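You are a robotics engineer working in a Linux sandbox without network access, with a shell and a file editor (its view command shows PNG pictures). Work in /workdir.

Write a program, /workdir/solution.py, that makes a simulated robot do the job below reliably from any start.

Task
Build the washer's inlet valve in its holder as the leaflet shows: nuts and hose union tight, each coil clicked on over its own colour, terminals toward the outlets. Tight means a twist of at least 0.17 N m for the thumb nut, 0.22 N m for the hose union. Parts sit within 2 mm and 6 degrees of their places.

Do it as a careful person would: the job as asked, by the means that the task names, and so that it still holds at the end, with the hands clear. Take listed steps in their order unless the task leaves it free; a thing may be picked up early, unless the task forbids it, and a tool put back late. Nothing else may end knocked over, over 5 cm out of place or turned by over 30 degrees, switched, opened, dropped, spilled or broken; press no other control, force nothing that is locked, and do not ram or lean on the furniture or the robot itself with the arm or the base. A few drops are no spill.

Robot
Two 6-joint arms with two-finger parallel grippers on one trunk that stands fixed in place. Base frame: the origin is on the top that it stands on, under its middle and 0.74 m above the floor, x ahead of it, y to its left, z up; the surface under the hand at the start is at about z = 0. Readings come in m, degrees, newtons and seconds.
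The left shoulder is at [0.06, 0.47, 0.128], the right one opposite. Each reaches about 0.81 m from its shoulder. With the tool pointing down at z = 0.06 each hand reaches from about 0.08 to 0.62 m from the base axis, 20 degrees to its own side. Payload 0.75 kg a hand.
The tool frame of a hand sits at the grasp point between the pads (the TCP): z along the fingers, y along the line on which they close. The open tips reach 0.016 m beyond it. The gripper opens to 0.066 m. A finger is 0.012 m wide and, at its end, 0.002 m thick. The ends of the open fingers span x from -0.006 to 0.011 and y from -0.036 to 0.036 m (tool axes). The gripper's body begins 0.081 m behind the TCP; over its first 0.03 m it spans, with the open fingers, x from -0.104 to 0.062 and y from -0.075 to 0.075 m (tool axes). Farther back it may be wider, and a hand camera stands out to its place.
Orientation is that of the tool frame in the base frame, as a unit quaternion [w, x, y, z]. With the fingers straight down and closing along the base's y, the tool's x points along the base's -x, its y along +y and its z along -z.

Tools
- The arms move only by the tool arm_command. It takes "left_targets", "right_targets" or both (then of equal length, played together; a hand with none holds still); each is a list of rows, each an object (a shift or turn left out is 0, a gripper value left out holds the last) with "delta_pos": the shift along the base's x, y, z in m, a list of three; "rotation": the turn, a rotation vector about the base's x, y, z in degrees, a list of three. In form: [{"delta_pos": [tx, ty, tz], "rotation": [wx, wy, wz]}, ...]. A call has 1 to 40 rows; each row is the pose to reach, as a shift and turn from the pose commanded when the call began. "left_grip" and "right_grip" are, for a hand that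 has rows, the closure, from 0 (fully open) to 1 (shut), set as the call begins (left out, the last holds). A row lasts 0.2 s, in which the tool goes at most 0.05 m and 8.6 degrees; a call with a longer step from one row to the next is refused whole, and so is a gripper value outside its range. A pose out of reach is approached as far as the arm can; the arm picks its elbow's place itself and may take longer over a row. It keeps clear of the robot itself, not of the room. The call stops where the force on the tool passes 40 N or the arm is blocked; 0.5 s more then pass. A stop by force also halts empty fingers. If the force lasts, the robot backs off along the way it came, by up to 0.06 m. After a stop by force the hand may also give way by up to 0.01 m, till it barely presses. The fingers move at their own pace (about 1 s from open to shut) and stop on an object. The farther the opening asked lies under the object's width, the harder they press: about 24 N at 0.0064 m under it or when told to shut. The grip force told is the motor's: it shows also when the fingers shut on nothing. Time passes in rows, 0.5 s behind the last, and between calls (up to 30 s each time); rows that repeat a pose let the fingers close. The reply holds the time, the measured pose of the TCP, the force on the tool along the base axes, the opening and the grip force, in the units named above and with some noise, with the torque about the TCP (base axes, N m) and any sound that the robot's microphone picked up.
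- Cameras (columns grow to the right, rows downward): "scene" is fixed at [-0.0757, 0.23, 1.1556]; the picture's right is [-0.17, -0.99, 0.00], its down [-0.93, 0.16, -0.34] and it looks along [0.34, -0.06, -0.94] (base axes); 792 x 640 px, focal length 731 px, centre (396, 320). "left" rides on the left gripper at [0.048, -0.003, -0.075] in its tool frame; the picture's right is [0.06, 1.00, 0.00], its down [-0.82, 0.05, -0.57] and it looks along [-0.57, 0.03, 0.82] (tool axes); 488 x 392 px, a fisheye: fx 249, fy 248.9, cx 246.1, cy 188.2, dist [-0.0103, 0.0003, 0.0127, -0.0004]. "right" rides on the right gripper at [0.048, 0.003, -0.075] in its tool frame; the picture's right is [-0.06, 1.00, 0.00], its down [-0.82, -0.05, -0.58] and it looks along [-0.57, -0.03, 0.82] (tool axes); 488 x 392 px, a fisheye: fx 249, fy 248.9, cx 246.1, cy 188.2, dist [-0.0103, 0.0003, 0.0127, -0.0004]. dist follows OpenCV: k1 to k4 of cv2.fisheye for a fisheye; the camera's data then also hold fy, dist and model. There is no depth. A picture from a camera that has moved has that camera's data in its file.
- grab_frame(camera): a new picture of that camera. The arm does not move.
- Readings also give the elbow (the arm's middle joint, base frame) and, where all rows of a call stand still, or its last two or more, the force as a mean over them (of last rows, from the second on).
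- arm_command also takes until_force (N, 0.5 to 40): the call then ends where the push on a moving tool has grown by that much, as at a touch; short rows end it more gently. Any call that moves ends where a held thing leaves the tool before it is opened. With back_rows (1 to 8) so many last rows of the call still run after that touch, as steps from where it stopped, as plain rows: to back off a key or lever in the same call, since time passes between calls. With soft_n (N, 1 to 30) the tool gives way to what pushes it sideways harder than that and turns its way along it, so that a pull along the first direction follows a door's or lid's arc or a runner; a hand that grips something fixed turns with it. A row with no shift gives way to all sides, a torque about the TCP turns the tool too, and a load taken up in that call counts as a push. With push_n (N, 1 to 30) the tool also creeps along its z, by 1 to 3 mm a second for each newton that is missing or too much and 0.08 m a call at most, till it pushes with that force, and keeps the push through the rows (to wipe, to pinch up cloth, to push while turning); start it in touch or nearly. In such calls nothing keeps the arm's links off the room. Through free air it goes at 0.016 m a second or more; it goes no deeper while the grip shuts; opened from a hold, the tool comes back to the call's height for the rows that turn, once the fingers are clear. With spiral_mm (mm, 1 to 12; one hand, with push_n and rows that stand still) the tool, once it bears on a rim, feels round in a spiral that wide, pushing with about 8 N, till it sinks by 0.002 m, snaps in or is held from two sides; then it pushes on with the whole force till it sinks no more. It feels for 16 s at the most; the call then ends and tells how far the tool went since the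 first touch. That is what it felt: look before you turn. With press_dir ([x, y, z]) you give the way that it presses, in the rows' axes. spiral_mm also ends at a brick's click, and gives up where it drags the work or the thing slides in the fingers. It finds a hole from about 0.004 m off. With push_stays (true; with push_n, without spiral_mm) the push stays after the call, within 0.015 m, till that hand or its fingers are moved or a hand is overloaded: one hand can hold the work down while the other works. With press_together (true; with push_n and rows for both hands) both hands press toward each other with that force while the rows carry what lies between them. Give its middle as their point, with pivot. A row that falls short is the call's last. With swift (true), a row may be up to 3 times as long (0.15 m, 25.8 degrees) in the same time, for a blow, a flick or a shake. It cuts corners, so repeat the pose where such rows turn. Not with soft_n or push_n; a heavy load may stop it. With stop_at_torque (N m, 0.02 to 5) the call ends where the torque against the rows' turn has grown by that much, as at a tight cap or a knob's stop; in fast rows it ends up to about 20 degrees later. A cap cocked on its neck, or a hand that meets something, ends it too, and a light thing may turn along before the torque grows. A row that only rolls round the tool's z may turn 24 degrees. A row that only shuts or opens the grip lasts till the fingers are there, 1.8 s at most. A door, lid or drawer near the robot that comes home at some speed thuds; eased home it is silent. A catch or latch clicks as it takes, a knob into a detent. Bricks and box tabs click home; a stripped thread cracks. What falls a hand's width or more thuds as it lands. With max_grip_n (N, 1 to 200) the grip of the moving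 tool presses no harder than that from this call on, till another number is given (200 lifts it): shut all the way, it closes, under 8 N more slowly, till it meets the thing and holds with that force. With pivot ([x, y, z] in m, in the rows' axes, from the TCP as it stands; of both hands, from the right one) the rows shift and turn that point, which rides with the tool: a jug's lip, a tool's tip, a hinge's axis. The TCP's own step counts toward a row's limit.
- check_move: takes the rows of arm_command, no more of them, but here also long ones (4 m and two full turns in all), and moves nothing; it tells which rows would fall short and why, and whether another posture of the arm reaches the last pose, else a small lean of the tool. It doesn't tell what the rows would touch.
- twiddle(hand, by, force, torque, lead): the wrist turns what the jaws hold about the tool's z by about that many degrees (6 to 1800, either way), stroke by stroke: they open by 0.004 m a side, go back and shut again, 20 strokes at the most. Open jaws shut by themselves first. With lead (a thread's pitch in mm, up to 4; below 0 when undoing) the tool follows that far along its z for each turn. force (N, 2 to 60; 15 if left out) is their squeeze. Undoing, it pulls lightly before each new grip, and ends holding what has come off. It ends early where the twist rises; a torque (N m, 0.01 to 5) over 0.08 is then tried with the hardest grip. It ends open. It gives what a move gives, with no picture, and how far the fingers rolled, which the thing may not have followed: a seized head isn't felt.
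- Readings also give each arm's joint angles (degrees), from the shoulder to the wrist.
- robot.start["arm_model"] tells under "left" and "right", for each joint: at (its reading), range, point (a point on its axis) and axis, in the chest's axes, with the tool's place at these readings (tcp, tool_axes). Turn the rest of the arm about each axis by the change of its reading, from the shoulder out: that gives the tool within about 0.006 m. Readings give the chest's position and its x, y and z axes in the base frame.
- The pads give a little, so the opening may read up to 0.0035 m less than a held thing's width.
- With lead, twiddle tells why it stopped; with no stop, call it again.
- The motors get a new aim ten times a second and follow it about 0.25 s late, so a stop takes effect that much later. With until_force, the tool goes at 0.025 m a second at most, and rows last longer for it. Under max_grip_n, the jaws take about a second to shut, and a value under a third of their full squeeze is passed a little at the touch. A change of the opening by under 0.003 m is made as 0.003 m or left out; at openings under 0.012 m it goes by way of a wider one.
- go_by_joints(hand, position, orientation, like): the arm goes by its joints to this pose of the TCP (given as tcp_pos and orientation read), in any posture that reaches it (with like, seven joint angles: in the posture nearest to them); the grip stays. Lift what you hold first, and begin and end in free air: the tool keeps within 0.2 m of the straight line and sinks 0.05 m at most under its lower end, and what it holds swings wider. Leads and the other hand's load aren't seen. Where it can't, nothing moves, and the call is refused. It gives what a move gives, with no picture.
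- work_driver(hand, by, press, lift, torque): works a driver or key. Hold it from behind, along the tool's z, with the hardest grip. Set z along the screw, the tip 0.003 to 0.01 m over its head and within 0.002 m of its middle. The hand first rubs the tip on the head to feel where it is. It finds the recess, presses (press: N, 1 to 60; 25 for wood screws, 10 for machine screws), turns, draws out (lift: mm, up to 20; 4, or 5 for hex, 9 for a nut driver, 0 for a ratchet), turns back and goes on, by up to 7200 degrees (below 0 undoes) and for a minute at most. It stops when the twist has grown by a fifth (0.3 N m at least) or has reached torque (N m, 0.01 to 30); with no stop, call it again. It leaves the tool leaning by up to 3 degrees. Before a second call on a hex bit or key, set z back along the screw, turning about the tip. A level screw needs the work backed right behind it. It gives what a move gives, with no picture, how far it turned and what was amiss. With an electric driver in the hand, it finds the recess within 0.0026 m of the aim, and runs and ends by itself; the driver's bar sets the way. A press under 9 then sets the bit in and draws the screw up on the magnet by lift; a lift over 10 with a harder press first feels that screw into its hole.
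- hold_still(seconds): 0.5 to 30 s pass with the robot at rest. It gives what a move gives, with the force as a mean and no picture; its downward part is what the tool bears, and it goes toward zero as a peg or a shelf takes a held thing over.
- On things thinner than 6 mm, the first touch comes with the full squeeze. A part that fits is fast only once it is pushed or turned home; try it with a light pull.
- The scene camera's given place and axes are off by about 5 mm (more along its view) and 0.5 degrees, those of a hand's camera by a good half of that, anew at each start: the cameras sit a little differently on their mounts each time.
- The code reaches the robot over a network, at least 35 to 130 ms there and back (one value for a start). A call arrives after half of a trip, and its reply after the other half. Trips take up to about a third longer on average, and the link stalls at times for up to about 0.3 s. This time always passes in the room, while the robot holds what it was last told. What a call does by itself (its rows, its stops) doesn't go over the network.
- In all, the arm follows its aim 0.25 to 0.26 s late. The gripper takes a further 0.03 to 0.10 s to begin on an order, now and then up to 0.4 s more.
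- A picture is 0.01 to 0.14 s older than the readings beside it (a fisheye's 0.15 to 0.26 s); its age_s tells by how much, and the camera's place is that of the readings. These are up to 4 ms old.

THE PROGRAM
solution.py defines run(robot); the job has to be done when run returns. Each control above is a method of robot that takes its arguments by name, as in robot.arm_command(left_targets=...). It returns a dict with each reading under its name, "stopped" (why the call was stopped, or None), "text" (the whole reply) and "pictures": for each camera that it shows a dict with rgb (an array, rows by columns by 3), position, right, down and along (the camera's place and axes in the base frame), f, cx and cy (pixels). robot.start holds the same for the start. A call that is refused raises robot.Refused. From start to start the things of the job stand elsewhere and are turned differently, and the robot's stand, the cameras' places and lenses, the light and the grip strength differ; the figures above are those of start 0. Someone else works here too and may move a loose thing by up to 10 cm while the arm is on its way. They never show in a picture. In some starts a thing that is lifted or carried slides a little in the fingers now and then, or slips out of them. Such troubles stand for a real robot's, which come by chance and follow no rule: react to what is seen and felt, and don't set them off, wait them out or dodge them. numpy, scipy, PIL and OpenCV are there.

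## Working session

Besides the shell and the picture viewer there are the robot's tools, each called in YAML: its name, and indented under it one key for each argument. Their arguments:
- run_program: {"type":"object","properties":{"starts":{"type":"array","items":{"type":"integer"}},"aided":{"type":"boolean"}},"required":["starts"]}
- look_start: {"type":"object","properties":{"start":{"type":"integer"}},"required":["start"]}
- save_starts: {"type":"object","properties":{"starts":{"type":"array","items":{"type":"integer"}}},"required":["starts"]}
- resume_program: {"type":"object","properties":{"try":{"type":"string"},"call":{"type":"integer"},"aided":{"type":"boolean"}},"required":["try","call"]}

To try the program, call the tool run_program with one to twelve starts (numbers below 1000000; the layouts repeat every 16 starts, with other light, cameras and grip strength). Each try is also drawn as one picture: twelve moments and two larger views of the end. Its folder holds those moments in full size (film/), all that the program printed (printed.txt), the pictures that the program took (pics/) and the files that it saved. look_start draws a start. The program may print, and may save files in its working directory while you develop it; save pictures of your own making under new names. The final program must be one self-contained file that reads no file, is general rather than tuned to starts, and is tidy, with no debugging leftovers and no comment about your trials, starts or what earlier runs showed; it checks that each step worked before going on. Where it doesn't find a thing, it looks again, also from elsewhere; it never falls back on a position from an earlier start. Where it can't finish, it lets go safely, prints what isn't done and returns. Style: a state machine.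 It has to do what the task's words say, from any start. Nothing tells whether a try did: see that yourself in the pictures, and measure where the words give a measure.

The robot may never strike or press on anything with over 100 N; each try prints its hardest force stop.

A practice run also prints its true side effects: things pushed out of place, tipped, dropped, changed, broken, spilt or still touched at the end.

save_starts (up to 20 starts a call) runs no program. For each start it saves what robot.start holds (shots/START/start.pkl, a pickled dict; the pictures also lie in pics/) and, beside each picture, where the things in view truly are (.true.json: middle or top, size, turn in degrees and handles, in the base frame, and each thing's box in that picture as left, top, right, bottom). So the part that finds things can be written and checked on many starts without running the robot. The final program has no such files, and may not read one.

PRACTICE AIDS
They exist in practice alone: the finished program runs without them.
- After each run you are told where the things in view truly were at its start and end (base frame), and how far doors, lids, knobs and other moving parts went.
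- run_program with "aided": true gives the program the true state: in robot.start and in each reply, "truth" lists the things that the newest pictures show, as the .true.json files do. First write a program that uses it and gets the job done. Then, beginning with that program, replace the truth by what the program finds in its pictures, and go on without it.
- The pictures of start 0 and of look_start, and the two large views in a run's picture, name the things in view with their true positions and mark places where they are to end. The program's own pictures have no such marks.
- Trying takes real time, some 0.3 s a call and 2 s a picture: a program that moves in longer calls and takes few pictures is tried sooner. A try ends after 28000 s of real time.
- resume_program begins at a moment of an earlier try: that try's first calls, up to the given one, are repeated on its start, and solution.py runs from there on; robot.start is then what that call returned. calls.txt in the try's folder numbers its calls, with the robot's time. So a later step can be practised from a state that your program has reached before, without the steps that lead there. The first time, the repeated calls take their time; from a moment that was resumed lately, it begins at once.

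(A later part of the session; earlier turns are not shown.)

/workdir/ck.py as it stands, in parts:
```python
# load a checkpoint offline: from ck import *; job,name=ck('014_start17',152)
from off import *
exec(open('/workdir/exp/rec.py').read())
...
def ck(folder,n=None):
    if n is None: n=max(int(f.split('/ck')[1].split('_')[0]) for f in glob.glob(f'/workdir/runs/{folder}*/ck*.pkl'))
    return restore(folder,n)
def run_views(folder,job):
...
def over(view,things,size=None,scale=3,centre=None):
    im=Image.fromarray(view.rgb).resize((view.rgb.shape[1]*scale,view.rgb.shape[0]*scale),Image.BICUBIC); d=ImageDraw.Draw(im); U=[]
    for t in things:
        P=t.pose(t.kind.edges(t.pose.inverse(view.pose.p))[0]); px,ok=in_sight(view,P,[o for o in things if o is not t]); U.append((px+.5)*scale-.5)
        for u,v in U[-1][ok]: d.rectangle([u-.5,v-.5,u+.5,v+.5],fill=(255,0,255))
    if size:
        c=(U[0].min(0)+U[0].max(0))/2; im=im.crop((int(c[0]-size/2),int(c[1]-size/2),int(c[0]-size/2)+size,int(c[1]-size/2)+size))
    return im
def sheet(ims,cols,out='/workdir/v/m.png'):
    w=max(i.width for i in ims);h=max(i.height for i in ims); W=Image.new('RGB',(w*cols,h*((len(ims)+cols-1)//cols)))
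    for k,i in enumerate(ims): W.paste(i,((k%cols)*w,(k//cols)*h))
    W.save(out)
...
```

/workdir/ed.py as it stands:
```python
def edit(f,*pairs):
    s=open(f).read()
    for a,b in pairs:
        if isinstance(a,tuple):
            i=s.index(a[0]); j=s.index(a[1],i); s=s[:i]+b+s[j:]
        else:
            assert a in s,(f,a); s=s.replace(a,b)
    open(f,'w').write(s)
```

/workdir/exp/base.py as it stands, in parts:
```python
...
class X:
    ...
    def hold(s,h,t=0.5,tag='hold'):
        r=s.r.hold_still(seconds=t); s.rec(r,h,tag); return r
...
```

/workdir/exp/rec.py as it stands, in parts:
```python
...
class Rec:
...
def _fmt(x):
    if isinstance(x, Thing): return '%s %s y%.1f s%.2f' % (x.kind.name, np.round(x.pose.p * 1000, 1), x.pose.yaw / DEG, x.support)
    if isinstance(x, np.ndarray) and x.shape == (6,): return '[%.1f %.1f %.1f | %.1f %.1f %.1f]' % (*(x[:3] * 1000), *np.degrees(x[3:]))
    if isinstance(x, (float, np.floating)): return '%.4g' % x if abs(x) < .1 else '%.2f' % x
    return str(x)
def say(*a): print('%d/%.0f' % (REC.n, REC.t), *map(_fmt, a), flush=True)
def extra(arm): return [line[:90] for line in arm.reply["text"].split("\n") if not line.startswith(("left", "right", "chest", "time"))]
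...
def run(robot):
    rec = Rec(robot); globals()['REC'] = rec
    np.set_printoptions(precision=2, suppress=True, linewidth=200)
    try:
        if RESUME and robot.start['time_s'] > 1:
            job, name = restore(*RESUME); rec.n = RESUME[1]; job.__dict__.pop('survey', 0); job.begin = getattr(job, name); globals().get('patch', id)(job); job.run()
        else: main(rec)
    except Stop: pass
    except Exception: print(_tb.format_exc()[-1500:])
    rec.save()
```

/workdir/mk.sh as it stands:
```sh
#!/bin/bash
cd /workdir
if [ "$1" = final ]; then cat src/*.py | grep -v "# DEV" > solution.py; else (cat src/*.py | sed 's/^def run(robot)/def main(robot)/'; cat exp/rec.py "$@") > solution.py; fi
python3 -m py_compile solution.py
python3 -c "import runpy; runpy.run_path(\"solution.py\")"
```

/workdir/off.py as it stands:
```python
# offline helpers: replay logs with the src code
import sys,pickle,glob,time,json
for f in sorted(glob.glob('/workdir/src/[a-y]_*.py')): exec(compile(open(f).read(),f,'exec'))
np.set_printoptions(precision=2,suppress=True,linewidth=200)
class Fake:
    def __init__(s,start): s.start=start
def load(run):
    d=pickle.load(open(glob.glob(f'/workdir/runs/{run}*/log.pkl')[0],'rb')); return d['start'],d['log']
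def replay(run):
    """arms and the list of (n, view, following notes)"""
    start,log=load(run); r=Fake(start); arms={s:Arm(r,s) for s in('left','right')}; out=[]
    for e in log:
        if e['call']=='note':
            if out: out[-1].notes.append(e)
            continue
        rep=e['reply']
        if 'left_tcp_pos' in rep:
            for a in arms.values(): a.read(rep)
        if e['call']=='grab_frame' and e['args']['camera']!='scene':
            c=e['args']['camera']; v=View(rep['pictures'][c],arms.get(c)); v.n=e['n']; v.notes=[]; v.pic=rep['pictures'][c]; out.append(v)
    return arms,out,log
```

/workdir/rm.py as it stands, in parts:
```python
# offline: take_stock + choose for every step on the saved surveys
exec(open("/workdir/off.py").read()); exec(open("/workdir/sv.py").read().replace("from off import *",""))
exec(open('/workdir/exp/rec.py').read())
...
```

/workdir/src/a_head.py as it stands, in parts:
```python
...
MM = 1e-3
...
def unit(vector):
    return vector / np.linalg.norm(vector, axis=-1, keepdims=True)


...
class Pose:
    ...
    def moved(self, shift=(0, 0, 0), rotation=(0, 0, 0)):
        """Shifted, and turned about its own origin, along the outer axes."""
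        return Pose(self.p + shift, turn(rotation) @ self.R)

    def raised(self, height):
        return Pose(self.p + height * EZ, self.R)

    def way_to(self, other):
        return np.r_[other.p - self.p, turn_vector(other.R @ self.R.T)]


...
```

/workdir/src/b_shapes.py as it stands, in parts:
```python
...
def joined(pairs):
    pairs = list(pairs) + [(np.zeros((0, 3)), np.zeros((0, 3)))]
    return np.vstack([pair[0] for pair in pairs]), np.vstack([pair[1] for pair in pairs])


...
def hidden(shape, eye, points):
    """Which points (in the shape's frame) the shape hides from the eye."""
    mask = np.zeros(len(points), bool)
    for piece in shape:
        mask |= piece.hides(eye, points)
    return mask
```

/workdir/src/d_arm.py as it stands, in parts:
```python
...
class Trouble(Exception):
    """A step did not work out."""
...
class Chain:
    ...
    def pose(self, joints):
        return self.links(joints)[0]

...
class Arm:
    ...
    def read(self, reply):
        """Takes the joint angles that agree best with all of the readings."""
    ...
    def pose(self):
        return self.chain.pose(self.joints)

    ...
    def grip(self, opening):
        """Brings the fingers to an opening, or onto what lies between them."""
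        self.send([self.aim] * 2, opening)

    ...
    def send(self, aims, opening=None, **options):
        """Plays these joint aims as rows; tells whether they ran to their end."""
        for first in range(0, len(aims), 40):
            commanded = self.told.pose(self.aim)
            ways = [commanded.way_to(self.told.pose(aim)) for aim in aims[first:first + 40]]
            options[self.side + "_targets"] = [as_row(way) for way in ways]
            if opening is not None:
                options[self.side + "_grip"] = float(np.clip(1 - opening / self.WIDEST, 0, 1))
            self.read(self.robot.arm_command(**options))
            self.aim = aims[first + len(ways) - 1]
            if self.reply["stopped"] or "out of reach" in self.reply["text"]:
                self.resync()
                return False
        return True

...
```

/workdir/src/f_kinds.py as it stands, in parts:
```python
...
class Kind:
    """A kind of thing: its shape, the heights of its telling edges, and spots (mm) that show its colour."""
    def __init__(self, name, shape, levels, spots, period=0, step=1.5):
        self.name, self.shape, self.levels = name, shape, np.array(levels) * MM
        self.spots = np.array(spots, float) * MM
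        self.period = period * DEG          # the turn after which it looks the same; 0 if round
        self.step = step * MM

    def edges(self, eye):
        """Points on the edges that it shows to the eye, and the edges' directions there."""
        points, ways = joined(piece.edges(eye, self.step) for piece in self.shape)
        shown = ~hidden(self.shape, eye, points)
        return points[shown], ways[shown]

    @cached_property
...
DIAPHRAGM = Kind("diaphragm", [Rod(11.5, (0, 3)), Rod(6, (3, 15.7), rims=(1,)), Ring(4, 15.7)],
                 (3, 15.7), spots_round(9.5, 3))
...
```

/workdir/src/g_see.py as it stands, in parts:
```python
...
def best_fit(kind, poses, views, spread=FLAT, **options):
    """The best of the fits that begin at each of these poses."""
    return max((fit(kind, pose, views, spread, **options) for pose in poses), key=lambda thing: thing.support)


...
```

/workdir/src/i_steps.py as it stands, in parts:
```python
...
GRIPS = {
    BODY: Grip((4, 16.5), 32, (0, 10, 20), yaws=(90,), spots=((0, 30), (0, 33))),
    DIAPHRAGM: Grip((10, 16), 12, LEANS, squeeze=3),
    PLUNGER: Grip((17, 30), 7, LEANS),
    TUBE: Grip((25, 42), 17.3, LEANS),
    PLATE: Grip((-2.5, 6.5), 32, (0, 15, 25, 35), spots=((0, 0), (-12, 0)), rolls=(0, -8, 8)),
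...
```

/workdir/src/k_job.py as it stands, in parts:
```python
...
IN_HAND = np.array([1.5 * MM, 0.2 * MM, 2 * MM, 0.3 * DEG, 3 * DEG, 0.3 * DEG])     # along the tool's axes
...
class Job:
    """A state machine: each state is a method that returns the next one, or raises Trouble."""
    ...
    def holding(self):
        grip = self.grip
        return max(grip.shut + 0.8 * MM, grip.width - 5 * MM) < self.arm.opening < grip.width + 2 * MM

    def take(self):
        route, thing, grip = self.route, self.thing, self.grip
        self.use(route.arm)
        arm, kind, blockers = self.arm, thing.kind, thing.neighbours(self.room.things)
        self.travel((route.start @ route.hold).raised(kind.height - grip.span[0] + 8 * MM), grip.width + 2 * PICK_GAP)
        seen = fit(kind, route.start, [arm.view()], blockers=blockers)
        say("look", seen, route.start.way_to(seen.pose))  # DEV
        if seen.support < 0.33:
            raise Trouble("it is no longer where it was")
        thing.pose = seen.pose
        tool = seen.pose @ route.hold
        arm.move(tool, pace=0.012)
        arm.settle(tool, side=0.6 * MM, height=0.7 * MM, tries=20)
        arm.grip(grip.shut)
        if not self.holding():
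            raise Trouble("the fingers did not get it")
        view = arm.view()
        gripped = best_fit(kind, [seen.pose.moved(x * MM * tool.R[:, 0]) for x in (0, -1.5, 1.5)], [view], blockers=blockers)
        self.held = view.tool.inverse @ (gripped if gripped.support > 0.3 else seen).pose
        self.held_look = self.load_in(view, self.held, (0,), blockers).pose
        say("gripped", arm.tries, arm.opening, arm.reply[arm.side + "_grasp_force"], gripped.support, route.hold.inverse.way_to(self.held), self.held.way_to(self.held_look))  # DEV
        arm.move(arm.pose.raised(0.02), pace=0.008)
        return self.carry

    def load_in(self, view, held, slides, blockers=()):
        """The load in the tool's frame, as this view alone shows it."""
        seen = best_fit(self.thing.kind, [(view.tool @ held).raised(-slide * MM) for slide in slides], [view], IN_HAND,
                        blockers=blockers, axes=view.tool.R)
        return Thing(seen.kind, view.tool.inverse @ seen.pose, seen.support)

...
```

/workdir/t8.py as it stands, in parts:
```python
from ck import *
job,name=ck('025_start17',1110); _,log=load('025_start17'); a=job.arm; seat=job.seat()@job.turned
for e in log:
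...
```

View /workdir/v/m.png

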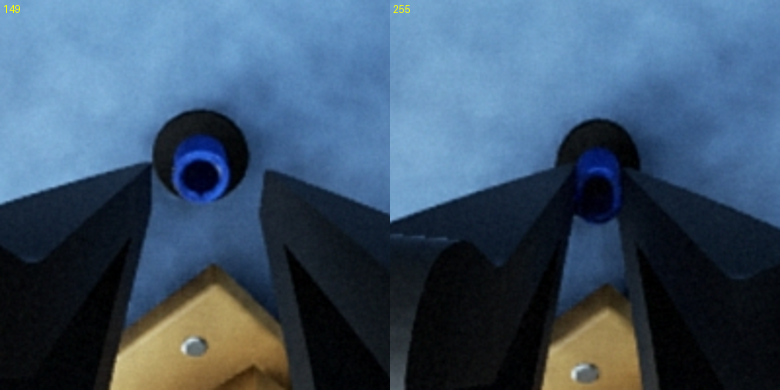

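```bash
cd /workdir && cat > t.py <<'E'
exec(open('/workdir/off.py').read()); exec(open('/workdir/ck.py').read().replace('from off import *',''))
class Sq(Kind):
    def edges(self, eye):
        p,w=Kind.edges(self,eye/self.scale); return p*self.scale, unit(w*self.scale)
def sq(k,sx,sy):
    q=Sq(k.name,k.shape,[0],[],0); q.scale=np.array([sx,sy,1]); return q
job,_=ck('015_start17')
ims=[]
for run,ns in (('014_start17',range(157,182)),('015_start17',range(162,190)),('015_start17',range(240,266))):
    V=run_views(run,job); hold=GRIPS[DIAPHRAGM].ways[0][1]
    for n in [n for n in V if n in ns][:2]:
        v=V[n]; res=[]
        for sx in (1,1.1,1.2):
          for sy in np.arange(.35,1.01,.05):
            t=best_fit(sq(DIAPHRAGM,sx,sy),[(v.tool@hold.inverse).raised(z*MM) for z in (0,)],[v],IN_HAND,axes=v.tool.R); res.append((t.support,sx,sy,t))
        b=max(res,key=lambda r:r[0]); print(run,n,v.opening,np.round(b[:3],2),_fmt((v.tool@hold.inverse).way_to(b[3].pose)),[round(r[0],2) for r in res if r[1]==1]); ims.append(over(v,[b[3]],300))
sheet(ims,6)
start,log=load('025_start17')
print([ (e['n'],round((1-e['args'][k])*66,1),e['reply'][k[:-4]+'opening'],e['reply'][k[:-4]+'grasp_force']) for e in log if e['call']=='arm_command' for k in ('left_grip','right_grip') if k in e['args']][:8])
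E
python3 t.py; ls runs/014_start17 | head -20
```

```text
calls.txt
ck0_survey.pkl
ck108_take_stock.pkl
ck119_carry.pkl
ck124_put_in.pkl
ck136_let_go.pkl
ck152_choose.pkl
ck160_carry.pkl
ck165_put_in.pkl
ck177_let_go.pkl
ck184_choose.pkl
ck195_carry.pkl
ck200_put_in.pkl
ck212_let_go.pkl
ck219_choose.pkl
ck229_carry.pkl
ck234_put_in.pkl
ck246_let_go.pkl
ck253_choose.pkl
filmTraceback (most recent call last):
  File "/workdir/t.py", line 10, in <module>
    V=run_views(run,job); hold=GRIPS[DIAPHRAGM].ways[0][1]
  File "<string>", line 16, in run_views
  File "/workdir/src/d_arm.py", line 114, in read
    self.clicked |= bool(re.search("heard:.*(snap|click)", reply["text"]))
    ^^^^^^^^^^^^
AttributeError: 'Arm' object has no attribute 'clicked'
```

View /workdir/v/m.png

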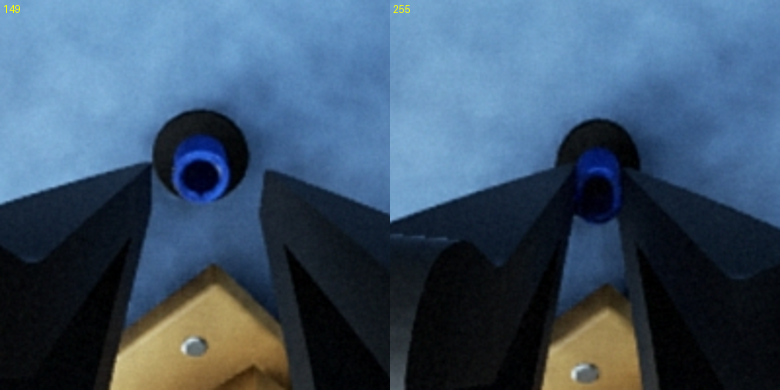

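```bash
cd /workdir && sed -i "s/^job,_=ck('015_start17')/job,_=ck('015_start17'); Arm.clicked=False/" t.py && python3 t.py
```

```text
014_start17 159 0.0049 [0.6 1.  0.5] [0.3 -0.2 0.7 | -0.4 -0.4 0.0] [np.float64(0.28), np.float64(0.34), np.float64(0.49), np.float64(0.6), np.float64(0.51), np.float64(0.34), np.float64(0.19), np.float64(0.16), np.float64(0.14), np.float64(0.15), np.float64(0.13), np.float64(0.12), np.float64(0.1), np.float64(0.1)]
014_start17 162 0.0049 [0.59 1.   0.5 ] [0.3 -0.3 0.4 | -0.3 -0.3 0.0] [np.float64(0.29), np.float64(0.35), np.float64(0.51), np.float64(0.59), np.float64(0.51), np.float64(0.32), np.float64(0.19), np.float64(0.15), np.float64(0.12), np.float64(0.12), np.float64(0.11), np.float64(0.1), np.float64(0.09), np.float64(0.09)]
015_start17 164 0.0062 [0.63 1.   0.6 ] [0.5 -0.5 -1.0 | -1.9 -1.8 0.0] [np.float64(0.27), np.float64(0.29), np.float64(0.33), np.float64(0.4), np.float64(0.58), np.float64(0.63), np.float64(0.47), np.float64(0.33), np.float64(0.26), np.float64(0.24), np.float64(0.21), np.float64(0.2), np.float64(0.17), np.float64(0.15)]
015_start17 167 0.0062 [0.61 1.   0.6 ] [0.5 -0.5 -0.9 | -1.6 -1.6 0.0] [np.float64(0.27), np.float64(0.3), np.float64(0.33), np.float64(0.42), np.float64(0.58), np.float64(0.61), np.float64(0.45), np.float64(0.32), np.float64(0.24), np.float64(0.21), np.float64(0.17), np.float64(0.16), np.float64(0.14), np.float64(0.12)]
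015_start17 242 0.0072 [0.45 1.   0.65] [1.3 -1.3 -0.3 | -2.4 -2.4 -0.0] [np.float64(0.22), np.float64(0.24), np.float64(0.23), np.float64(0.25), np.float64(0.27), np.float64(0.27), np.float64(0.45), np.float64(0.06), np.float64(0.07), np.float64(0.07), np.float64(0.07), np.float64(0.07), np.float64(0.06), np.float64(0.05)]
015_start17 245 0.0072 [0.51 1.   0.65] [1.3 -1.3 -0.4 | -2.1 -2.1 -0.0] [np.float64(0.22), np.float64(0.23), np.float64(0.24), np.float64(0.25), np.float64(0.27), np.float64(0.33), np.float64(0.51), np.float64(0.35), np.float64(0.06), np.float64(0.06), np.float64(0.04), np.float64(0.04), np.float64(0.05), np.float64(0.05)]
[(906, 34.0, 0.0335, 0.0), (914, 21.0, 0.0227, 5.7), (934, 29.0, 0.0289, 0.0), (936, 50.0, 0.0499, 0.0), (939, 45.0, 0.0449, 0.0), (947, 0.0, 0.0343, 23.9), (960, 40.0, 0.0402, 0.0), (965, 45.0, 0.0449, 0.1)]
```

View /workdir/v/m.png

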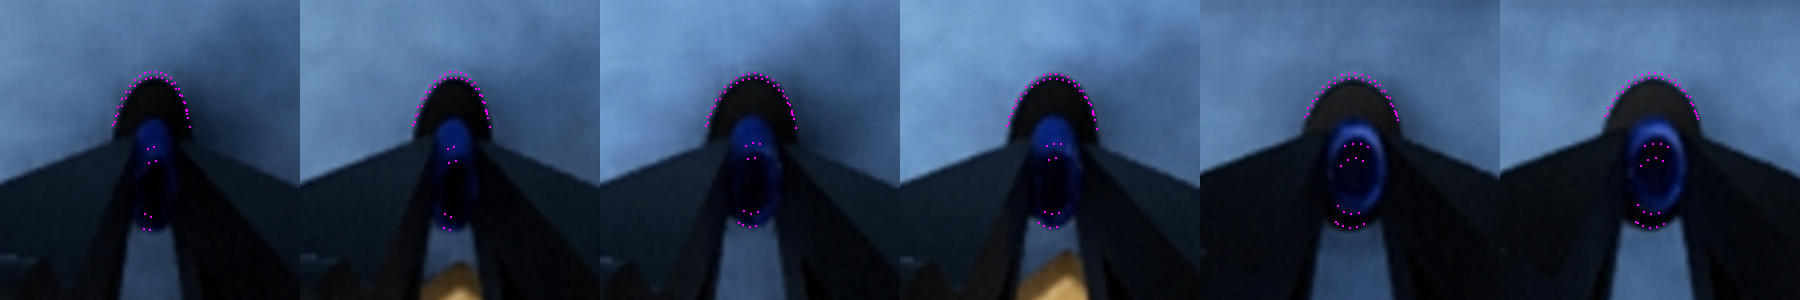

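```bash
cd /workdir && python3 - <<'E'
from ed import edit
edit('src/f_kinds.py',
('''        self.step = step * MM

''','''        self.step, self.scale = step * MM, np.ones(3)

    def squashed(self, share):
        """The same kind, pressed together along its y to this share of its width."""
        other = copy.copy(self)
        other.scale = np.array([1, share, 1])
        return other

'''),
('''        points, ways = joined(piece.edges(eye, self.step) for piece in self.shape)
        shown = ~hidden(self.shape, eye, points)
        return points[shown], ways[shown]
''','''        eye = eye / self.scale
        points, ways = joined(piece.edges(eye, self.step) for piece in self.shape)
        shown = ~hidden(self.shape, eye, points)
        return points[shown] * self.scale, unit(ways[shown] * self.scale)
'''))
edit('src/i_steps.py',('LEANS, squeeze=3)','LEANS, squeeze=7.5)'))
edit('src/k_job.py',
('''        return max(grip.shut + 0.8 * MM, grip.width - 5 * MM) < self.arm.opening < grip.width + 2 * MM
''','''        return (grip.shut + 0.7 * MM if grip.shut else grip.width - 5 * MM) < self.arm.opening < grip.width + 2 * MM

    @property
    def load_kind(self):
        """The load's shape in the fingers; the soft things, which are not squeezed all the way, give."""
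        share = min((self.arm.opening + 1 * MM) / self.grip.width, 1) if self.grip.shut else 1
        return self.thing.kind.squashed(share)
'''),
('''        if not self.holding():
            raise Trouble("the fingers did not get it")
        view = arm.view()
        gripped = best_fit(kind, [seen.pose.moved(x * MM * tool.R[:, 0]) for x in (0, -1.5, 1.5)], [view], blockers=blockers)
''','''        view = arm.view()
        if not self.holding():
            raise Trouble("the fingers did not get it")
        gripped = best_fit(self.load_kind, [seen.pose.moved(x * MM * tool.R[:, 0]) for x in (0, -1.5, 1.5)], [view],
                           blockers=blockers)
'''),
('seen = best_fit(self.thing.kind, [(view.tool @ held)','seen = best_fit(self.load_kind, [(view.tool @ held)'))
E
cat > exp/x.py <<'E'
Job.PATIENCE=4
E
./mk.sh exp/x.py; ls runs/027_start32/ck* | head -12; head -c 1500 runs/027_start35/printed.txt
```

```text
runs/027_start32/ck0_begin.pkl
runs/027_start32/ck108_choose.pkl
runs/027_start32/ck119_carry.pkl
runs/027_start32/ck124_put_in.pkl
runs/027_start32/ck132_let_go.pkl
runs/027_start32/ck135_check.pkl
runs/027_start32/ck150_choose.pkl
runs/027_start32/ck156_recover.pkl
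runs/027_start32/ck159_search.pkl
runs/027_start32/ck171_choose.pkl
runs/027_start32/ck180_recover.pkl
runs/027_start32/ck183_search.pkl
108/192 found holder [299.8  80.9  -0.5] y-89.8 s0.71
108/192 found body [407.  352.4  -0.1] y-92.2 s0.71
108/192 found clamp plate [ 468.4 -244.4   13.8] y92.3 s0.69
108/192 found rack [ 200.1 -168.    -0.1] y103.2 s0.86
108/192 found seal [ 214.2 -228.5   21.9] y0.0 s0.71
108/192 found coil [ 309.  -100.     0.1] y-114.1 s0.83 coil [ 326.  -248.1   -0.1] y-103.9 s0.82 coil [ 317.1 -159.6    0. ] y-107.0 s0.84
108/192 found hose union [ 391.8 -263.9   -0.4] y0.0 s0.64
108/192 found thumb nut [473.7 -41.8   0. ] y-0.0 s0.82 thumb nut [412.8 -92.8   0. ] y0.0 s0.72
108/192 found guide tube [311.2 241.8  -0.1] y0.0 s0.73 guide tube [323.3 326.3  -0. ] y-0.0 s0.75 guide tube [196.5 304.4  -0.1] y-0.0 s0.72
108/192 found diaphragm [271.6 387.7  -0.1] y-0.0 s0.91 diaphragm [226.  244.5   0.1] y-0.0 s0.82 diaphragm [182.2 238.6   0.1] y-0.0 s0.75
108/192 found strainer [122.1 327.2   0.2] y0.0 s0.63
108/192 found plunger [ 203.7 -182.6    4.9] y103.2 s0.66 plunger [ 185.4 -105.1    4.9] y103.2 s0.63 plunger [ 194.6 -143.8    4.9] y103.2 s0.61
108/192 == valve body left 1.46  r 0.37 0.45 lean [10. -0.]
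112/231 look body [407.5 352.5  -0.1] y-92.2 s0.74 [0.5 0.1 -0.1 | -0.0 -0.0 -0.0]
122/242 gripped 6 0.0313 33.00 0.70 [0.9 0.1 0.4 | 0.1 0.0 -0.3] [-0.0 0.1 0.0 | 0.0 -0.1 0.0]
125/246 in hand 0.69 0.0313 [0.0 0.0 -0.0 | 0.0 0.0 0.0]
128/251 in hand 0.66 0.0313 [0.1 0.0 -0.0 | 0.0 0.1 0.0]
148/275 hover 19 [0.4 -0.7 15.6 | -0.4 -0.2 -0.1]
150/278 dip [-0.6 -0.1 8.5 | 0.3 0.4 0.1] [-1
```

```bash
cd /workdir && python3 - <<'E'
from ed import edit
edit('exp/rec.py',
("def say(*a): print('%d/%.0f' % (REC.n, REC.t), *map(_fmt, a), flush=True)",
"""_print = print
def say(*a):
    with open('say.txt', 'a') as f: _print('%d/%.0f' % (REC.n, REC.t), *map(_fmt, a), file=f)
def tell(*a): say('!!', *a); _print('%d' % REC.n, *[str(x)[:300] for x in a], flush=True)"""),
("    rec = Rec(robot); globals()['REC'] = rec\n","    rec = Rec(robot); globals()['REC'] = rec; globals()['print'] = tell\n"),
("except Exception: print(_tb.format_exc()[-1500:])","except Exception: _print(_tb.format_exc()[-1500:])"))
E
./mk.sh exp/x.py
```

```text
(no output)
```

run_program:
  starts: [32,33,34,35]
  aided: true

```text
start 32: the program ran to its end; ended at 1330 s after 761 calls; force stops 0; side effects: none; picture: runs/028_start32/film.png
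truly, at the start (base frame, m): valve body middle [0.435, 0.371, 0.024], turned -92.0 degrees; diaphragm middle [0.177, 0.224, 0.008], turned -85.0 degrees; plunger middle [0.188, -0.09, 0.02], turned -123.0 degrees; guide tube middle [0.41, 0.188, 0.021], turned -79.0 degrees; diaphragm middle [0.328, 0.362, 0.008], turned -112.0 degrees; plunger middle [0.166, -0.124, 0.02], turned -123.0 degrees; guide tube middle [0.328, 0.275, 0.021], turned -99.0 degrees; diaphragm middle [0.228, 0.392, 0.008], turned -93.0 degrees; plunger middle [0.144, -0.157, 0.02], turned -123.0 degrees; guide tube middle [0.329, 0.426, 0.021], turned -105.0 degrees; clamp plate middle [0.493, -0.064, 0.016], turned -100.0 degrees; inlet strainer middle [0.19, 0.314, 0.014], turned -122.0 degrees; seal ring middle [0.118, -0.196, 0.025], turned -123.0 degrees; red coil middle [0.263, -0.257, 0.013], turned -93.0 degrees; yellow coil middle [0.327, -0.078, 0.013], turned -94.0 degrees; green coil middle [0.348, -0.135, 0.013], turned -60.0 degrees
truly, at the end (base frame, m): valve body middle [0.31, 0.081, 0.036], turned -90.0 degrees; diaphragm middle [0.291, 0.12, 0.035], turned -78.0 degrees; plunger middle [0.292, 0.12, 0.048], turned -105.0 degrees; guide tube middle [0.41, 0.188, 0.021], turned -79.0 degrees; diaphragm middle [0.291, 0.081, 0.038], turned -129.0 degrees; plunger middle [0.293, 0.088, 0.05], turned -143.0 degrees; guide tube middle [0.328, 0.275, 0.021], turned -99.0 degrees; diaphragm middle [0.291, 0.041, 0.035], turned -127.0 degrees; plunger middle [0.279, 0.07, 0.045], turned 0.0 degrees; guide tube middle [0.329, 0.426, 0.021], turned -105.0 degrees; clamp plate middle [0.493, -0.064, 0.016], turned -100.0 degrees; inlet strainer middle [0.19, 0.314, 0.014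], turned -122.0 degrees; seal ring middle [0.118, -0.196, 0.025], turned -123.0 degrees; red coil middle [0.263, -0.257, 0.013], turned -93.0 degrees; yellow coil middle [0.327, -0.078, 0.013], turned -94.0 degrees; green coil middle [0.348, -0.135, 0.013], turned -60.0 degrees
171 left diaphragm: the fingers did not get it
243 middle diaphragm: the fingers did not get it
300 right diaphragm: the fingers did not get it
567 middle plunger: it does not sit in its seat
637 middle plunger: it does not sit in its seat
760 middle plunger: not found
760 Not done: middle plunger, right plunger, left guide tube, middle guide tube, right guide tube, clamp plate, left thumb nut, right thumb nut, strainer, seal, hose union, middle coil, left coil, right coil

start 33: the program ran to its end; ended at 2617 s after 1561 calls; force stops 0; side effects: none; picture: runs/028_start33/film.png
truly, at the start (base frame, m): valve body middle [0.459, 0.303, 0.024], turned -87.0 degrees; diaphragm middle [0.278, 0.252, 0.008], turned -128.0 degrees; plunger middle [0.124, -0.069, 0.02], turned -84.0 degrees; guide tube middle [0.363, 0.253, 0.021], turned -96.0 degrees; diaphragm middle [0.207, 0.215, 0.008], turned -105.0 degrees; plunger middle [0.128, -0.109, 0.02], turned -84.0 degrees; guide tube middle [0.352, 0.307, 0.021], turned -86.0 degrees; diaphragm middle [0.146, 0.367, 0.008], turned -70.0 degrees; plunger middle [0.133, -0.148, 0.02], turned -84.0 degrees; guide tube middle [0.338, 0.386, 0.021], turned -91.0 degrees; clamp plate middle [0.491, -0.103, 0.016], turned -88.0 degrees; inlet strainer middle [0.215, 0.439, 0.014], turned -122.0 degrees; seal ring middle [0.138, -0.195, 0.025], turned -84.0 degrees; red coil middle [0.277, -0.262, 0.013], turned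 -107.0 degrees; yellow coil middle [0.284, -0.09, 0.013], turned -109.0 degrees; green coil middle [0.233, -0.17, 0.013], turned -69.0 degrees
truly, at the end (base frame, m): valve body middle [0.309, 0.08, 0.036], turned -90.0 degrees; guide tube middle [0.29, 0.12, 0.052], turned -77.0 degrees; guide tube middle [0.29, 0.08, 0.052], turned -111.0 degrees; guide tube middle [0.29, 0.04, 0.052], turned -130.0 degrees; clamp plate middle [0.29, 0.081, 0.042], turned -91.0 degrees; inlet strainer middle [0.215, 0.439, 0.014], turned -122.0 degrees; seal ring middle [0.137, -0.197, 0.025], turned -84.0 degrees; red coil middle [0.277, -0.262, 0.013], turned -107.0 degrees; yellow coil middle [0.284, -0.09, 0.013], turned -109.0 degrees; green coil middle [0.233, -0.17, 0.013], turned -69.0 degrees; thumb nut middle [0.291, 0.161, 0.052], turned 150.0 degrees; plunger block middle [0.131, -0.135, 0.013], turned -85.0 degrees; plate rest middle [0.491, -0.103, 0.007], turned -88.0 degrees; leaflet middle [0.644, 0.444, 0.133], turned -90.0 degrees
335 right plunger: it is no longer where it was
522 right plunger: it does not sit in its seat
751 clamp plate: it does not go in
826 left thumb nut: the left arm was stopped: stopped in row 5 (left hand): the held thing left the tool; the commanded pose is now the measured one
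996 left thumb nut: it does not come tight
1185 left thumb nut: it does not come tight
1378 left thumb nut: it does not come tight
1557 left thumb nut: it does not come tight
1560 Not done: left thumb nut, right thumb nut, strainer, seal, hose union, middle coil, left coil, right coil

start 34: the program ran to its end; ended at 1944 s after 1108 calls; force stops 3, the hardest at 44 N; side effects: none; picture: runs/028_start34/film.png
truly, at the start (base frame, m): valve body middle [0.418, 0.372, 0.024], turned -90.0 degrees; diaphragm middle [0.19, 0.253, 0.008], turned -72.0 degrees; plunger middle [0.207, -0.112, 0.02], turned -89.0 degrees; guide tube middle [0.418, 0.191, 0.021], turned -103.0 degrees; diaphragm middle [0.299, 0.267, 0.008], turned -71.0 degrees; plunger middle [0.208, -0.152, 0.02], turned -89.0 degrees; guide tube middle [0.319, 0.318, 0.021], turned -64.0 degrees; diaphragm middle [0.159, 0.344, 0.008], turned -108.0 degrees; plunger middle [0.208, -0.192, 0.02], turned -89.0 degrees; guide tube middle [0.304, 0.388, 0.021], turned -79.0 degrees; clamp plate middle [0.573, -0.123, 0.016], turned -98.0 degrees; inlet strainer middle [0.215, 0.464, 0.014], turned -115.0 degrees; seal ring middle [0.209, -0.239, 0.025], turned -89.0 degrees; red coil middle [0.34, -0.221, 0.013], turned -84.0 degrees; yellow coil middle [0.319, -0.082, 0.013], turned -74.0 degrees; green coil middle [0.334, -0.165, 0.013], turned -100.0 degrees
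truly, at the end (base frame, m): valve body middle [0.308, 0.081, 0.036], turned -90.0 degrees; guide tube middle [0.289, 0.121, 0.052], turned -133.0 degrees; guide tube middle [0.29, 0.081, 0.052], turned -106.0 degrees; guide tube middle [0.29, 0.041, 0.052], turned -156.0 degrees; clamp plate middle [0.29, 0.081, 0.042], turned -90.0 degrees; inlet strainer middle [0.215, 0.464, 0.014], turned -115.0 degrees; seal ring middle [0.208, -0.239, 0.025], turned -89.0 degrees; red coil middle [0.34, -0.221, 0.013], turned -84.0 degrees; yellow coil middle [0.319, -0.082, 0.013], turned -74.0 degrees; green coil middle [0.334, -0.165, 0.013], turned -100.0 degrees; thumb nut middle [0.289, 0.161, 0.052], turned -89.0 degrees; thumb nut middle [0.467, -0.056, 0.008], turned -78.0 degrees; hose union middle [0.432, -0.188, 0.021], turned -71.0 degrees; plunger block middle [0.206, -0.177, 0.013], turned -89.0 degrees; leaflet middle [0.641, 0.401, 0.133], turned -94.0 degrees; plate rest middle [0.573, -0.123, 0.007], turned -98.0 degrees
337 middle plunger: it is no longer where it was
495 middle plunger: it does not sit in its seat
724 right guide tube: it does not go in
813 clamp plate: it does not go in
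828 clamp plate: it does not go in
1014 left thumb nut: the fingers did not get it
1040 left thumb nut: the fingers did not get it
1066 left thumb nut: the fingers did not get it
1092 left thumb nut: the fingers did not get it
1103 left thumb nut: row 1 steps farther than a row can; nothing moved
1106 Not done: left thumb nut, right thumb nut, strainer, seal, hose union, middle coil, left coil, right coil

start 35: the program ran to its end; ended at 680 s after 365 calls; force stops 0; side effects: none; picture: runs/028_start35/film.png
truly, at the start (base frame, m): valve body middle [0.432, 0.35, 0.024], turned -92.0 degrees; diaphragm middle [0.188, 0.238, 0.008], turned -79.0 degrees; plunger middle [0.19, -0.106, 0.02], turned -77.0 degrees; guide tube middle [0.317, 0.241, 0.021], turned -87.0 degrees; diaphragm middle [0.232, 0.244, 0.008], turned -67.0 degrees; plunger middle [0.199, -0.145, 0.02], turned -77.0 degrees; guide tube middle [0.202, 0.304, 0.021], turned -109.0 degrees; diaphragm middle [0.278, 0.387, 0.008], turned -78.0 degrees; plunger middle [0.208, -0.184, 0.02], turned -77.0 degrees; guide tube middle [0.329, 0.325, 0.021], turned -92.0 degrees; clamp plate middle [0.473, -0.246, 0.016], turned -88.0 degrees; inlet strainer middle [0.128, 0.327, 0.014], turned -54.0 degrees; seal ring middle [0.219, -0.23, 0.025], turned -77.0 degrees; red coil middle [0.326, -0.248, 0.013], turned -104.0 degrees; yellow coil middle [0.31, -0.1, 0.013], turned -114.0 degrees; green coil middle [0.318, -0.16, 0.013], turned -107.0 degrees
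truly, at the end (base frame, m): valve body middle [0.308, 0.08, 0.036], turned -90.0 degrees; diaphragm middle [0.188, 0.238, 0.008], turned -79.0 degrees; plunger middle [0.19, -0.106, 0.02], turned -77.0 degrees; diaphragm middle [0.232, 0.243, 0.008], turned -53.0 degrees; plunger middle [0.199, -0.145, 0.02], turned -77.0 degrees; guide tube middle [0.2, 0.361, 0.021], turned -105.0 degrees; diaphragm middle [0.278, 0.387, 0.008], turned -78.0 degrees; plunger middle [0.208, -0.184, 0.02], turned -77.0 degrees; guide tube middle [0.329, 0.325, 0.021], turned -92.0 degrees; clamp plate middle [0.473, -0.246, 0.016], turned -88.0 degrees; inlet strainer middle [0.128, 0.327, 0.014], turned -54.0 degrees; seal ring middle [0.219, -0.23, 0.025], turned -77.0 degrees; red coil middle [0.326, -0.248, 0.013], turned -104.0 degrees; yellow coil middle [0.31, -0.1, 0.013], turned -114.0 degrees; green coil middle [0.318, -0.16, 0.013], turned -107.0 degrees; thumb nut middle [0.417, -0.095, 0.008], turned -101.0 degrees
266 left diaphragm: the fingers did not get it
288 left diaphragm: the fingers did not get it
311 left diaphragm: the fingers did not get it
337 left diaphragm: the fingers did not get it
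361 left diaphragm: the fingers did not get it
364 Not done: left diaphragm, middle diaphragm, right diaphragm, left plunger, middle plunger, right plunger, left guide tube, middle guide tube, right guide tube, clamp plate, left thumb nut, right thumb nut, strainer, seal, hose union, middle coil, left coil, right coil
```

```bash
cd /workdir; sed -n '13,200p' runs/028_start32/say.txt | cut -c1-150 | grep -v "in hand" | head -110
```

```text
108/195 == valve body left 1.45  r 0.37 0.45 lean [10. -0.]
112/233 look body [416.3 371.8  -0.1] y-92.1 s0.68 [0.0 0.1 -0.1 | -0.0 -0.0 0.0]
116/238 gripped 0 0.0313 32.90 0.58 [0.1 0.1 -0.6 | 0.1 -0.0 -0.1] [-0.1 0.0 -0.0 | 0.1 -0.3 0.0]
122/247 SLID
140/269 hover 17 [0.6 -0.6 14.9 | -0.4 -0.2 0.2]
141/270 dip [0.3 0.1 9.9 | 0.1 0.0 0.3] [0.2, 0.0, -2.7]
144/275 down 0.01 [0.6 0.1 -1.1 | -0.3 -0.3 0.0] [2.5, -4.2, 2.5]
162/307 placed 0.64 [0.3 -0.2 0.6 | 0.2 -0.5 -0.0]
162/307 rings ['red', 'yellow', 'green']
162/307 == left diaphragm left 2.68  r 0.27 0.42 lean [ 0. -0.]
165/319 look diaphragm [178.3 223.3  -0. ] y-60.0 s0.73 [0.2 -0.0 -0.0 | -0.0 -0.0 -0.0]
171/326 !! left diaphragm: the fingers did not get it
186/354 == left diaphragm left 2.68  r 0.27 0.42 lean [ 0. -0.]
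189/365 look diaphragm [178.6 223.9  -0.1] y-60.0 s0.75 [0.0 0.3 -0.0 | -0.0 -0.0 -0.0]
206/385 gripped 13 0.0059 11.90 0.57 [-0.4 0.4 0.4 | 0.0 0.2 0.4] [-0.1 -0.0 -0.3 | 0.0 -0.6 -0.0]
212/393 body 0.57 [0.1 0.1 0.0 | 0.0 -0.0 -0.0]
222/405 hover 9 [0.2 -0.8 11.1 | -0.2 -0.3 -0.4]
223/407 dip [-0.2 0.3 3.9 | 0.7 0.3 -0.2] [-2.1, 4.1, -0.9]
225/410 down 0.01 [0.7 -1.3 -1.1 | -0.3 -0.2 -0.2] [-0.8, 0.8, 3.1]
231/417 placed 0.81 [-0.1 -0.3 0.9 | 1.9 0.0 0.0]
231/417 == middle diaphragm left 2.68  r 0.29 0.45 lean [ 0. -0.]
234/426 look diaphragm [328.4 361.7  -0. ] y-45.0 s0.74 [0.3 -0.0 -0.0 | -0.0 -0.0 -0.0]
243/436 !! middle diaphragm: the fingers did not get it
258/464 == middle diaphragm left 2.68  r 0.29 0.45 lean [ 0. -0.]
261/474 look diaphragm [329.1 362.1  -0.1] y-45.0 s0.75 [0.1 0.5 -0.0 | -0.0 -0.0 -0.0]
265/479 gripped 0 0.0059 12.20 0.61 [-0.3 0.5 0.6 | 0.1 -0.0 0.0] [-0.2 0.0 -0.0 | 0.0 -0.6 0.0]
271/489 body 0.50 [0.4 -0.3 0.0 | -0.0 -0.0 0.0]
274/493 hover 2 [0.1 -0.5 11.4 | -0.5 -0.4 0.0]
276/496 dip [-0.9 0.6 4.3 | 0.3 -0.0 0.2] [-0.7, 1.7, -0.9]
278/499 down 0.01 [-0.2 -1.2 -1.4 | -0.2 -0.2 -0.1] [-0.7, 1.4, 3.3]
284/507 placed 0.83 [-0.3 -0.2 0.5 | 0.3 -0.9 0.0]
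284/507 == right diaphragm left 3.11  r 0.19 0.49 lean [ 0. -0.]
287/515 look diaphragm [228.4 391.4  -0.1] y-30.0 s0.73 [0.2 0.3 -0.0 | 0.0 -0.0 -0.0]
300/530 !! right diaphragm: the fingers did not get it
315/558 == right diaphragm left 3.09  r 0.19 0.49 lean [ 0. -0.]
318/568 look diaphragm [229.7 391.5  -0.1] y-30.0 s0.73 [0.1 0.3 -0.0 | -0.0 -0.0 -0.0]
326/577 gripped 4 0.0059 12.20 0.55 [0.5 0.1 0.2 | 0.1 0.0 0.5] [-0.2 0.0 -0.1 | -0.0 -1.5 -0.0]
332/587 body 0.68 [-0.1 -0.0 -0.0 | -0.0 0.0 -0.1]
333/589 hover 0 [0.0 -0.5 10.7 | -0.1 -0.2 0.1]
335/592 dip [-0.4 1.6 1.9 | 0.8 0.1 0.2] [1.7, -4.4, 0.4]
337/595 down 0.01 [0.4 0.2 -1.7 | -0.2 -0.1 -0.2] [1.3, -0.2, 4.5]
343/602 placed 0.82 [-0.1 0.3 0.0 | -1.1 -0.0 0.0]
343/602 == left plunger left 1.88  r 0.58 0.42 lean [  0. -15.]
346/612 look plunger [190.3 -90.4   4.9] y-77.9 s0.58 [-0.2 0.6 -0.0 | 0.0 0.0 0.0]
357/624 gripped 7 0.0056 32.80 0.38 [0.4 0.3 -0.2 | -0.0 0.2 0.3] [0.0 0.0 0.1 | 0.0 0.4 -0.0]
363/632 body 0.54 [0.1 -0.1 0.0 | -0.0 -0.0 -0.1]
368/639 hover 4 [0.3 -0.2 14.8 | -0.2 -0.3 0.4]
370/642 dip [0.2 1.2 8.9 | 0.6 0.1 0.4] [-1.4, -0.7, -0.9]
373/648 down 0.01 [1.3 -0.7 0.2 | -0.4 -0.4 0.4] [0.9, -1.3, 4.9]
379/654 placed 0.64 [0.2 0.1 2.2 | 1.0 1.3 -0.0]
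379/654 == middle plunger right 1.86  r 0.36 0.60 lean [  0. -15.]
383/669 look plunger [ 168.1 -123.8    4.9] y72.1 s0.76 [-0.8 0.5 -0.0 | -0.0 -0.0 -0.0]
387/673 gripped 0 0.0058 32.70 0.46 [-0.2 0.3 0.4 | 0.2 0.1 0.3] [-0.0 -0.0 -0.0 | 0.0 -0.2 -0.0]
393/681 body 0.69 [-0.1 -0.0 -0.0 | 0.0 -0.0 0.1]
434/730 hover 40 [0.9 0.2 14.7 | 0.3 0.0 -0.5]
436/733 dip [1.4 -1.3 4.5 | -0.4 0.5 -0.8] [-2.0, -5.9, -1.5]
438/736 down 0.01 [0.9 1.9 0.7 | 0.6 0.0 -0.1] [1.0, 2.5, 3.4]
444/743 placed 0.65 [-0.0 0.3 3.6 | -1.4 0.4 -0.0]
457/772 placed 0.52 [-0.1 0.5 3.2 | -1.7 0.9 -0.0]
472/797 tamped False [1.8 3.9 1.3 | 1.6 -0.5 -0.1]
476/801 placed 0.67 [-0.0 0.3 3.4 | -1.5 -0.0 -0.0]
489/831 placed 0.54 [-0.0 0.4 3.2 | -1.6 0.3 -0.0]
517/870 tamped False [0.1 3.7 1.9 | 1.4 -0.7 0.0]
521/875 placed 0.73 [-0.2 0.4 2.9 | -2.1 0.8 -0.0]
534/904 placed 0.61 [-0.2 0.6 3.0 | -1.7 0.9 -0.0]
550/930 tamped False [2.6 5.6 1.0 | 1.6 -0.7 -0.1]
554/935 placed 0.68 [-0.3 0.5 3.2 | -1.2 0.8 -0.0]
567/964 placed 0.63 [-0.2 0.8 3.0 | -0.8 0.7 -0.0]
567/964 !! middle plunger: it does not sit in its seat
583/994 forgot plunger [292.2  79.   30.1] y60.2 s0.30
583/994 found plunger [314.8  22.   -0. ] y-0.0 s0.44
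583/994 == middle plunger right 1.86  r 0.32 0.60 lean [  0. -15.]
587/1024 look plunger [ 146.4 -157.9    5. ] y72.1 s0.70 [-0.8 0.5 -0.0 | -0.0 -0.0 -0.0]
596/1035 gripped 5 0.0058 33.50 0.48 [0.2 0.1 0.3 | -0.2 -0.2 -0.6] [0.0 0.0 0.3 | 0.0 0.5 -0.0]
602/1043 body 0.59 [0.2 0.4 -0.0 | -0.0 -0.0 0.1]
613/1057 hover 10 [-1.2 1.1 15.5 | 0.4 0.1 -0.5]
616/1062 dip [-1.9 0.2 6.5 | -0.3 0.5 -0.6] [2.2, 6.7, 1.0]
618/1065 down 0.01 [0.6 1.7 -1.2 | 0.5 -0.2 0.2] [1.2, 4.6, 4.7]
624/1072 placed 0.19 [0.0 -0.0 4.3 | -0.4 -0.9 0.0]
637/1101 placed 0.30 [-0.1 -0.1 0.1 | 0.1 -0.7 -0.0]
637/1101 !! middle plunger: it does not sit in its seat
653/1132 forgot plunger [291.8  79.5  30.1] y60.3 s0.30
760/1324 forgot plunger [315.1  22.1  -0. ] y-0.0 s0.29
760/1324 !! middle plunger: not found
760/1324 !! Not done: middle plunger, right plunger, left guide tube, middle guide tube, right guide tube, clamp plate, left thumb nut, right thumb nu
```

```bash
cd /workdir && cat > t.py <<'E'
from off import *
for run in ('028_start32','028_start33','028_start34','028_start35'):
    start,log=load(run); out=[]
    for i,e in enumerate(log):
        if e['call']=='arm_command' and 'left_grip' in e['args']:
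            g=(1-e['args']['left_grip'])*66
            if 3<g<6: out.append('%d:'%e['n']+' '.join('%.1f/%.0fN'%(x['reply']['left_opening']*1000,x['reply']['left_grasp_force']) for x in log[i:i+4:1] if 'left_opening' in x['reply']))
    print(run,'; '.join(out[:14]))
E
python3 t.py
```

```text
028_start32 169:4.9/26N 4.9/26N 4.9/26N; 204:5.9/13N 5.9/12N 5.9/12N; 241:4.9/27N 4.9/26N 4.9/27N; 263:5.9/12N 5.9/12N 5.9/13N; 298:4.7/33N 4.7/34N 4.7/33N; 324:5.9/13N 5.9/12N 5.9/12N
028_start33 159:6.5/9N 6.1/9N 6.1/9N; 193:6.5/9N 6.5/9N 6.5/9N; 222:6.5/7N 6.1/8N 6.1/8N
028_start34 166:6.4/10N 6.4/11N 6.4/10N; 195:6.6/9N 6.6/9N 6.6/9N; 221:6.4/9N 6.4/8N 6.4/9N
028_start35 264:5.1/25N 5.1/24N 5.1/25N; 286:4.8/26N 4.8/26N 4.8/26N; 309:4.8/26N 4.8/26N 4.8/26N; 335:4.8/26N 4.8/26N 4.8/26N; 359:4.8/25N 4.8/24N 4.8/24N
```

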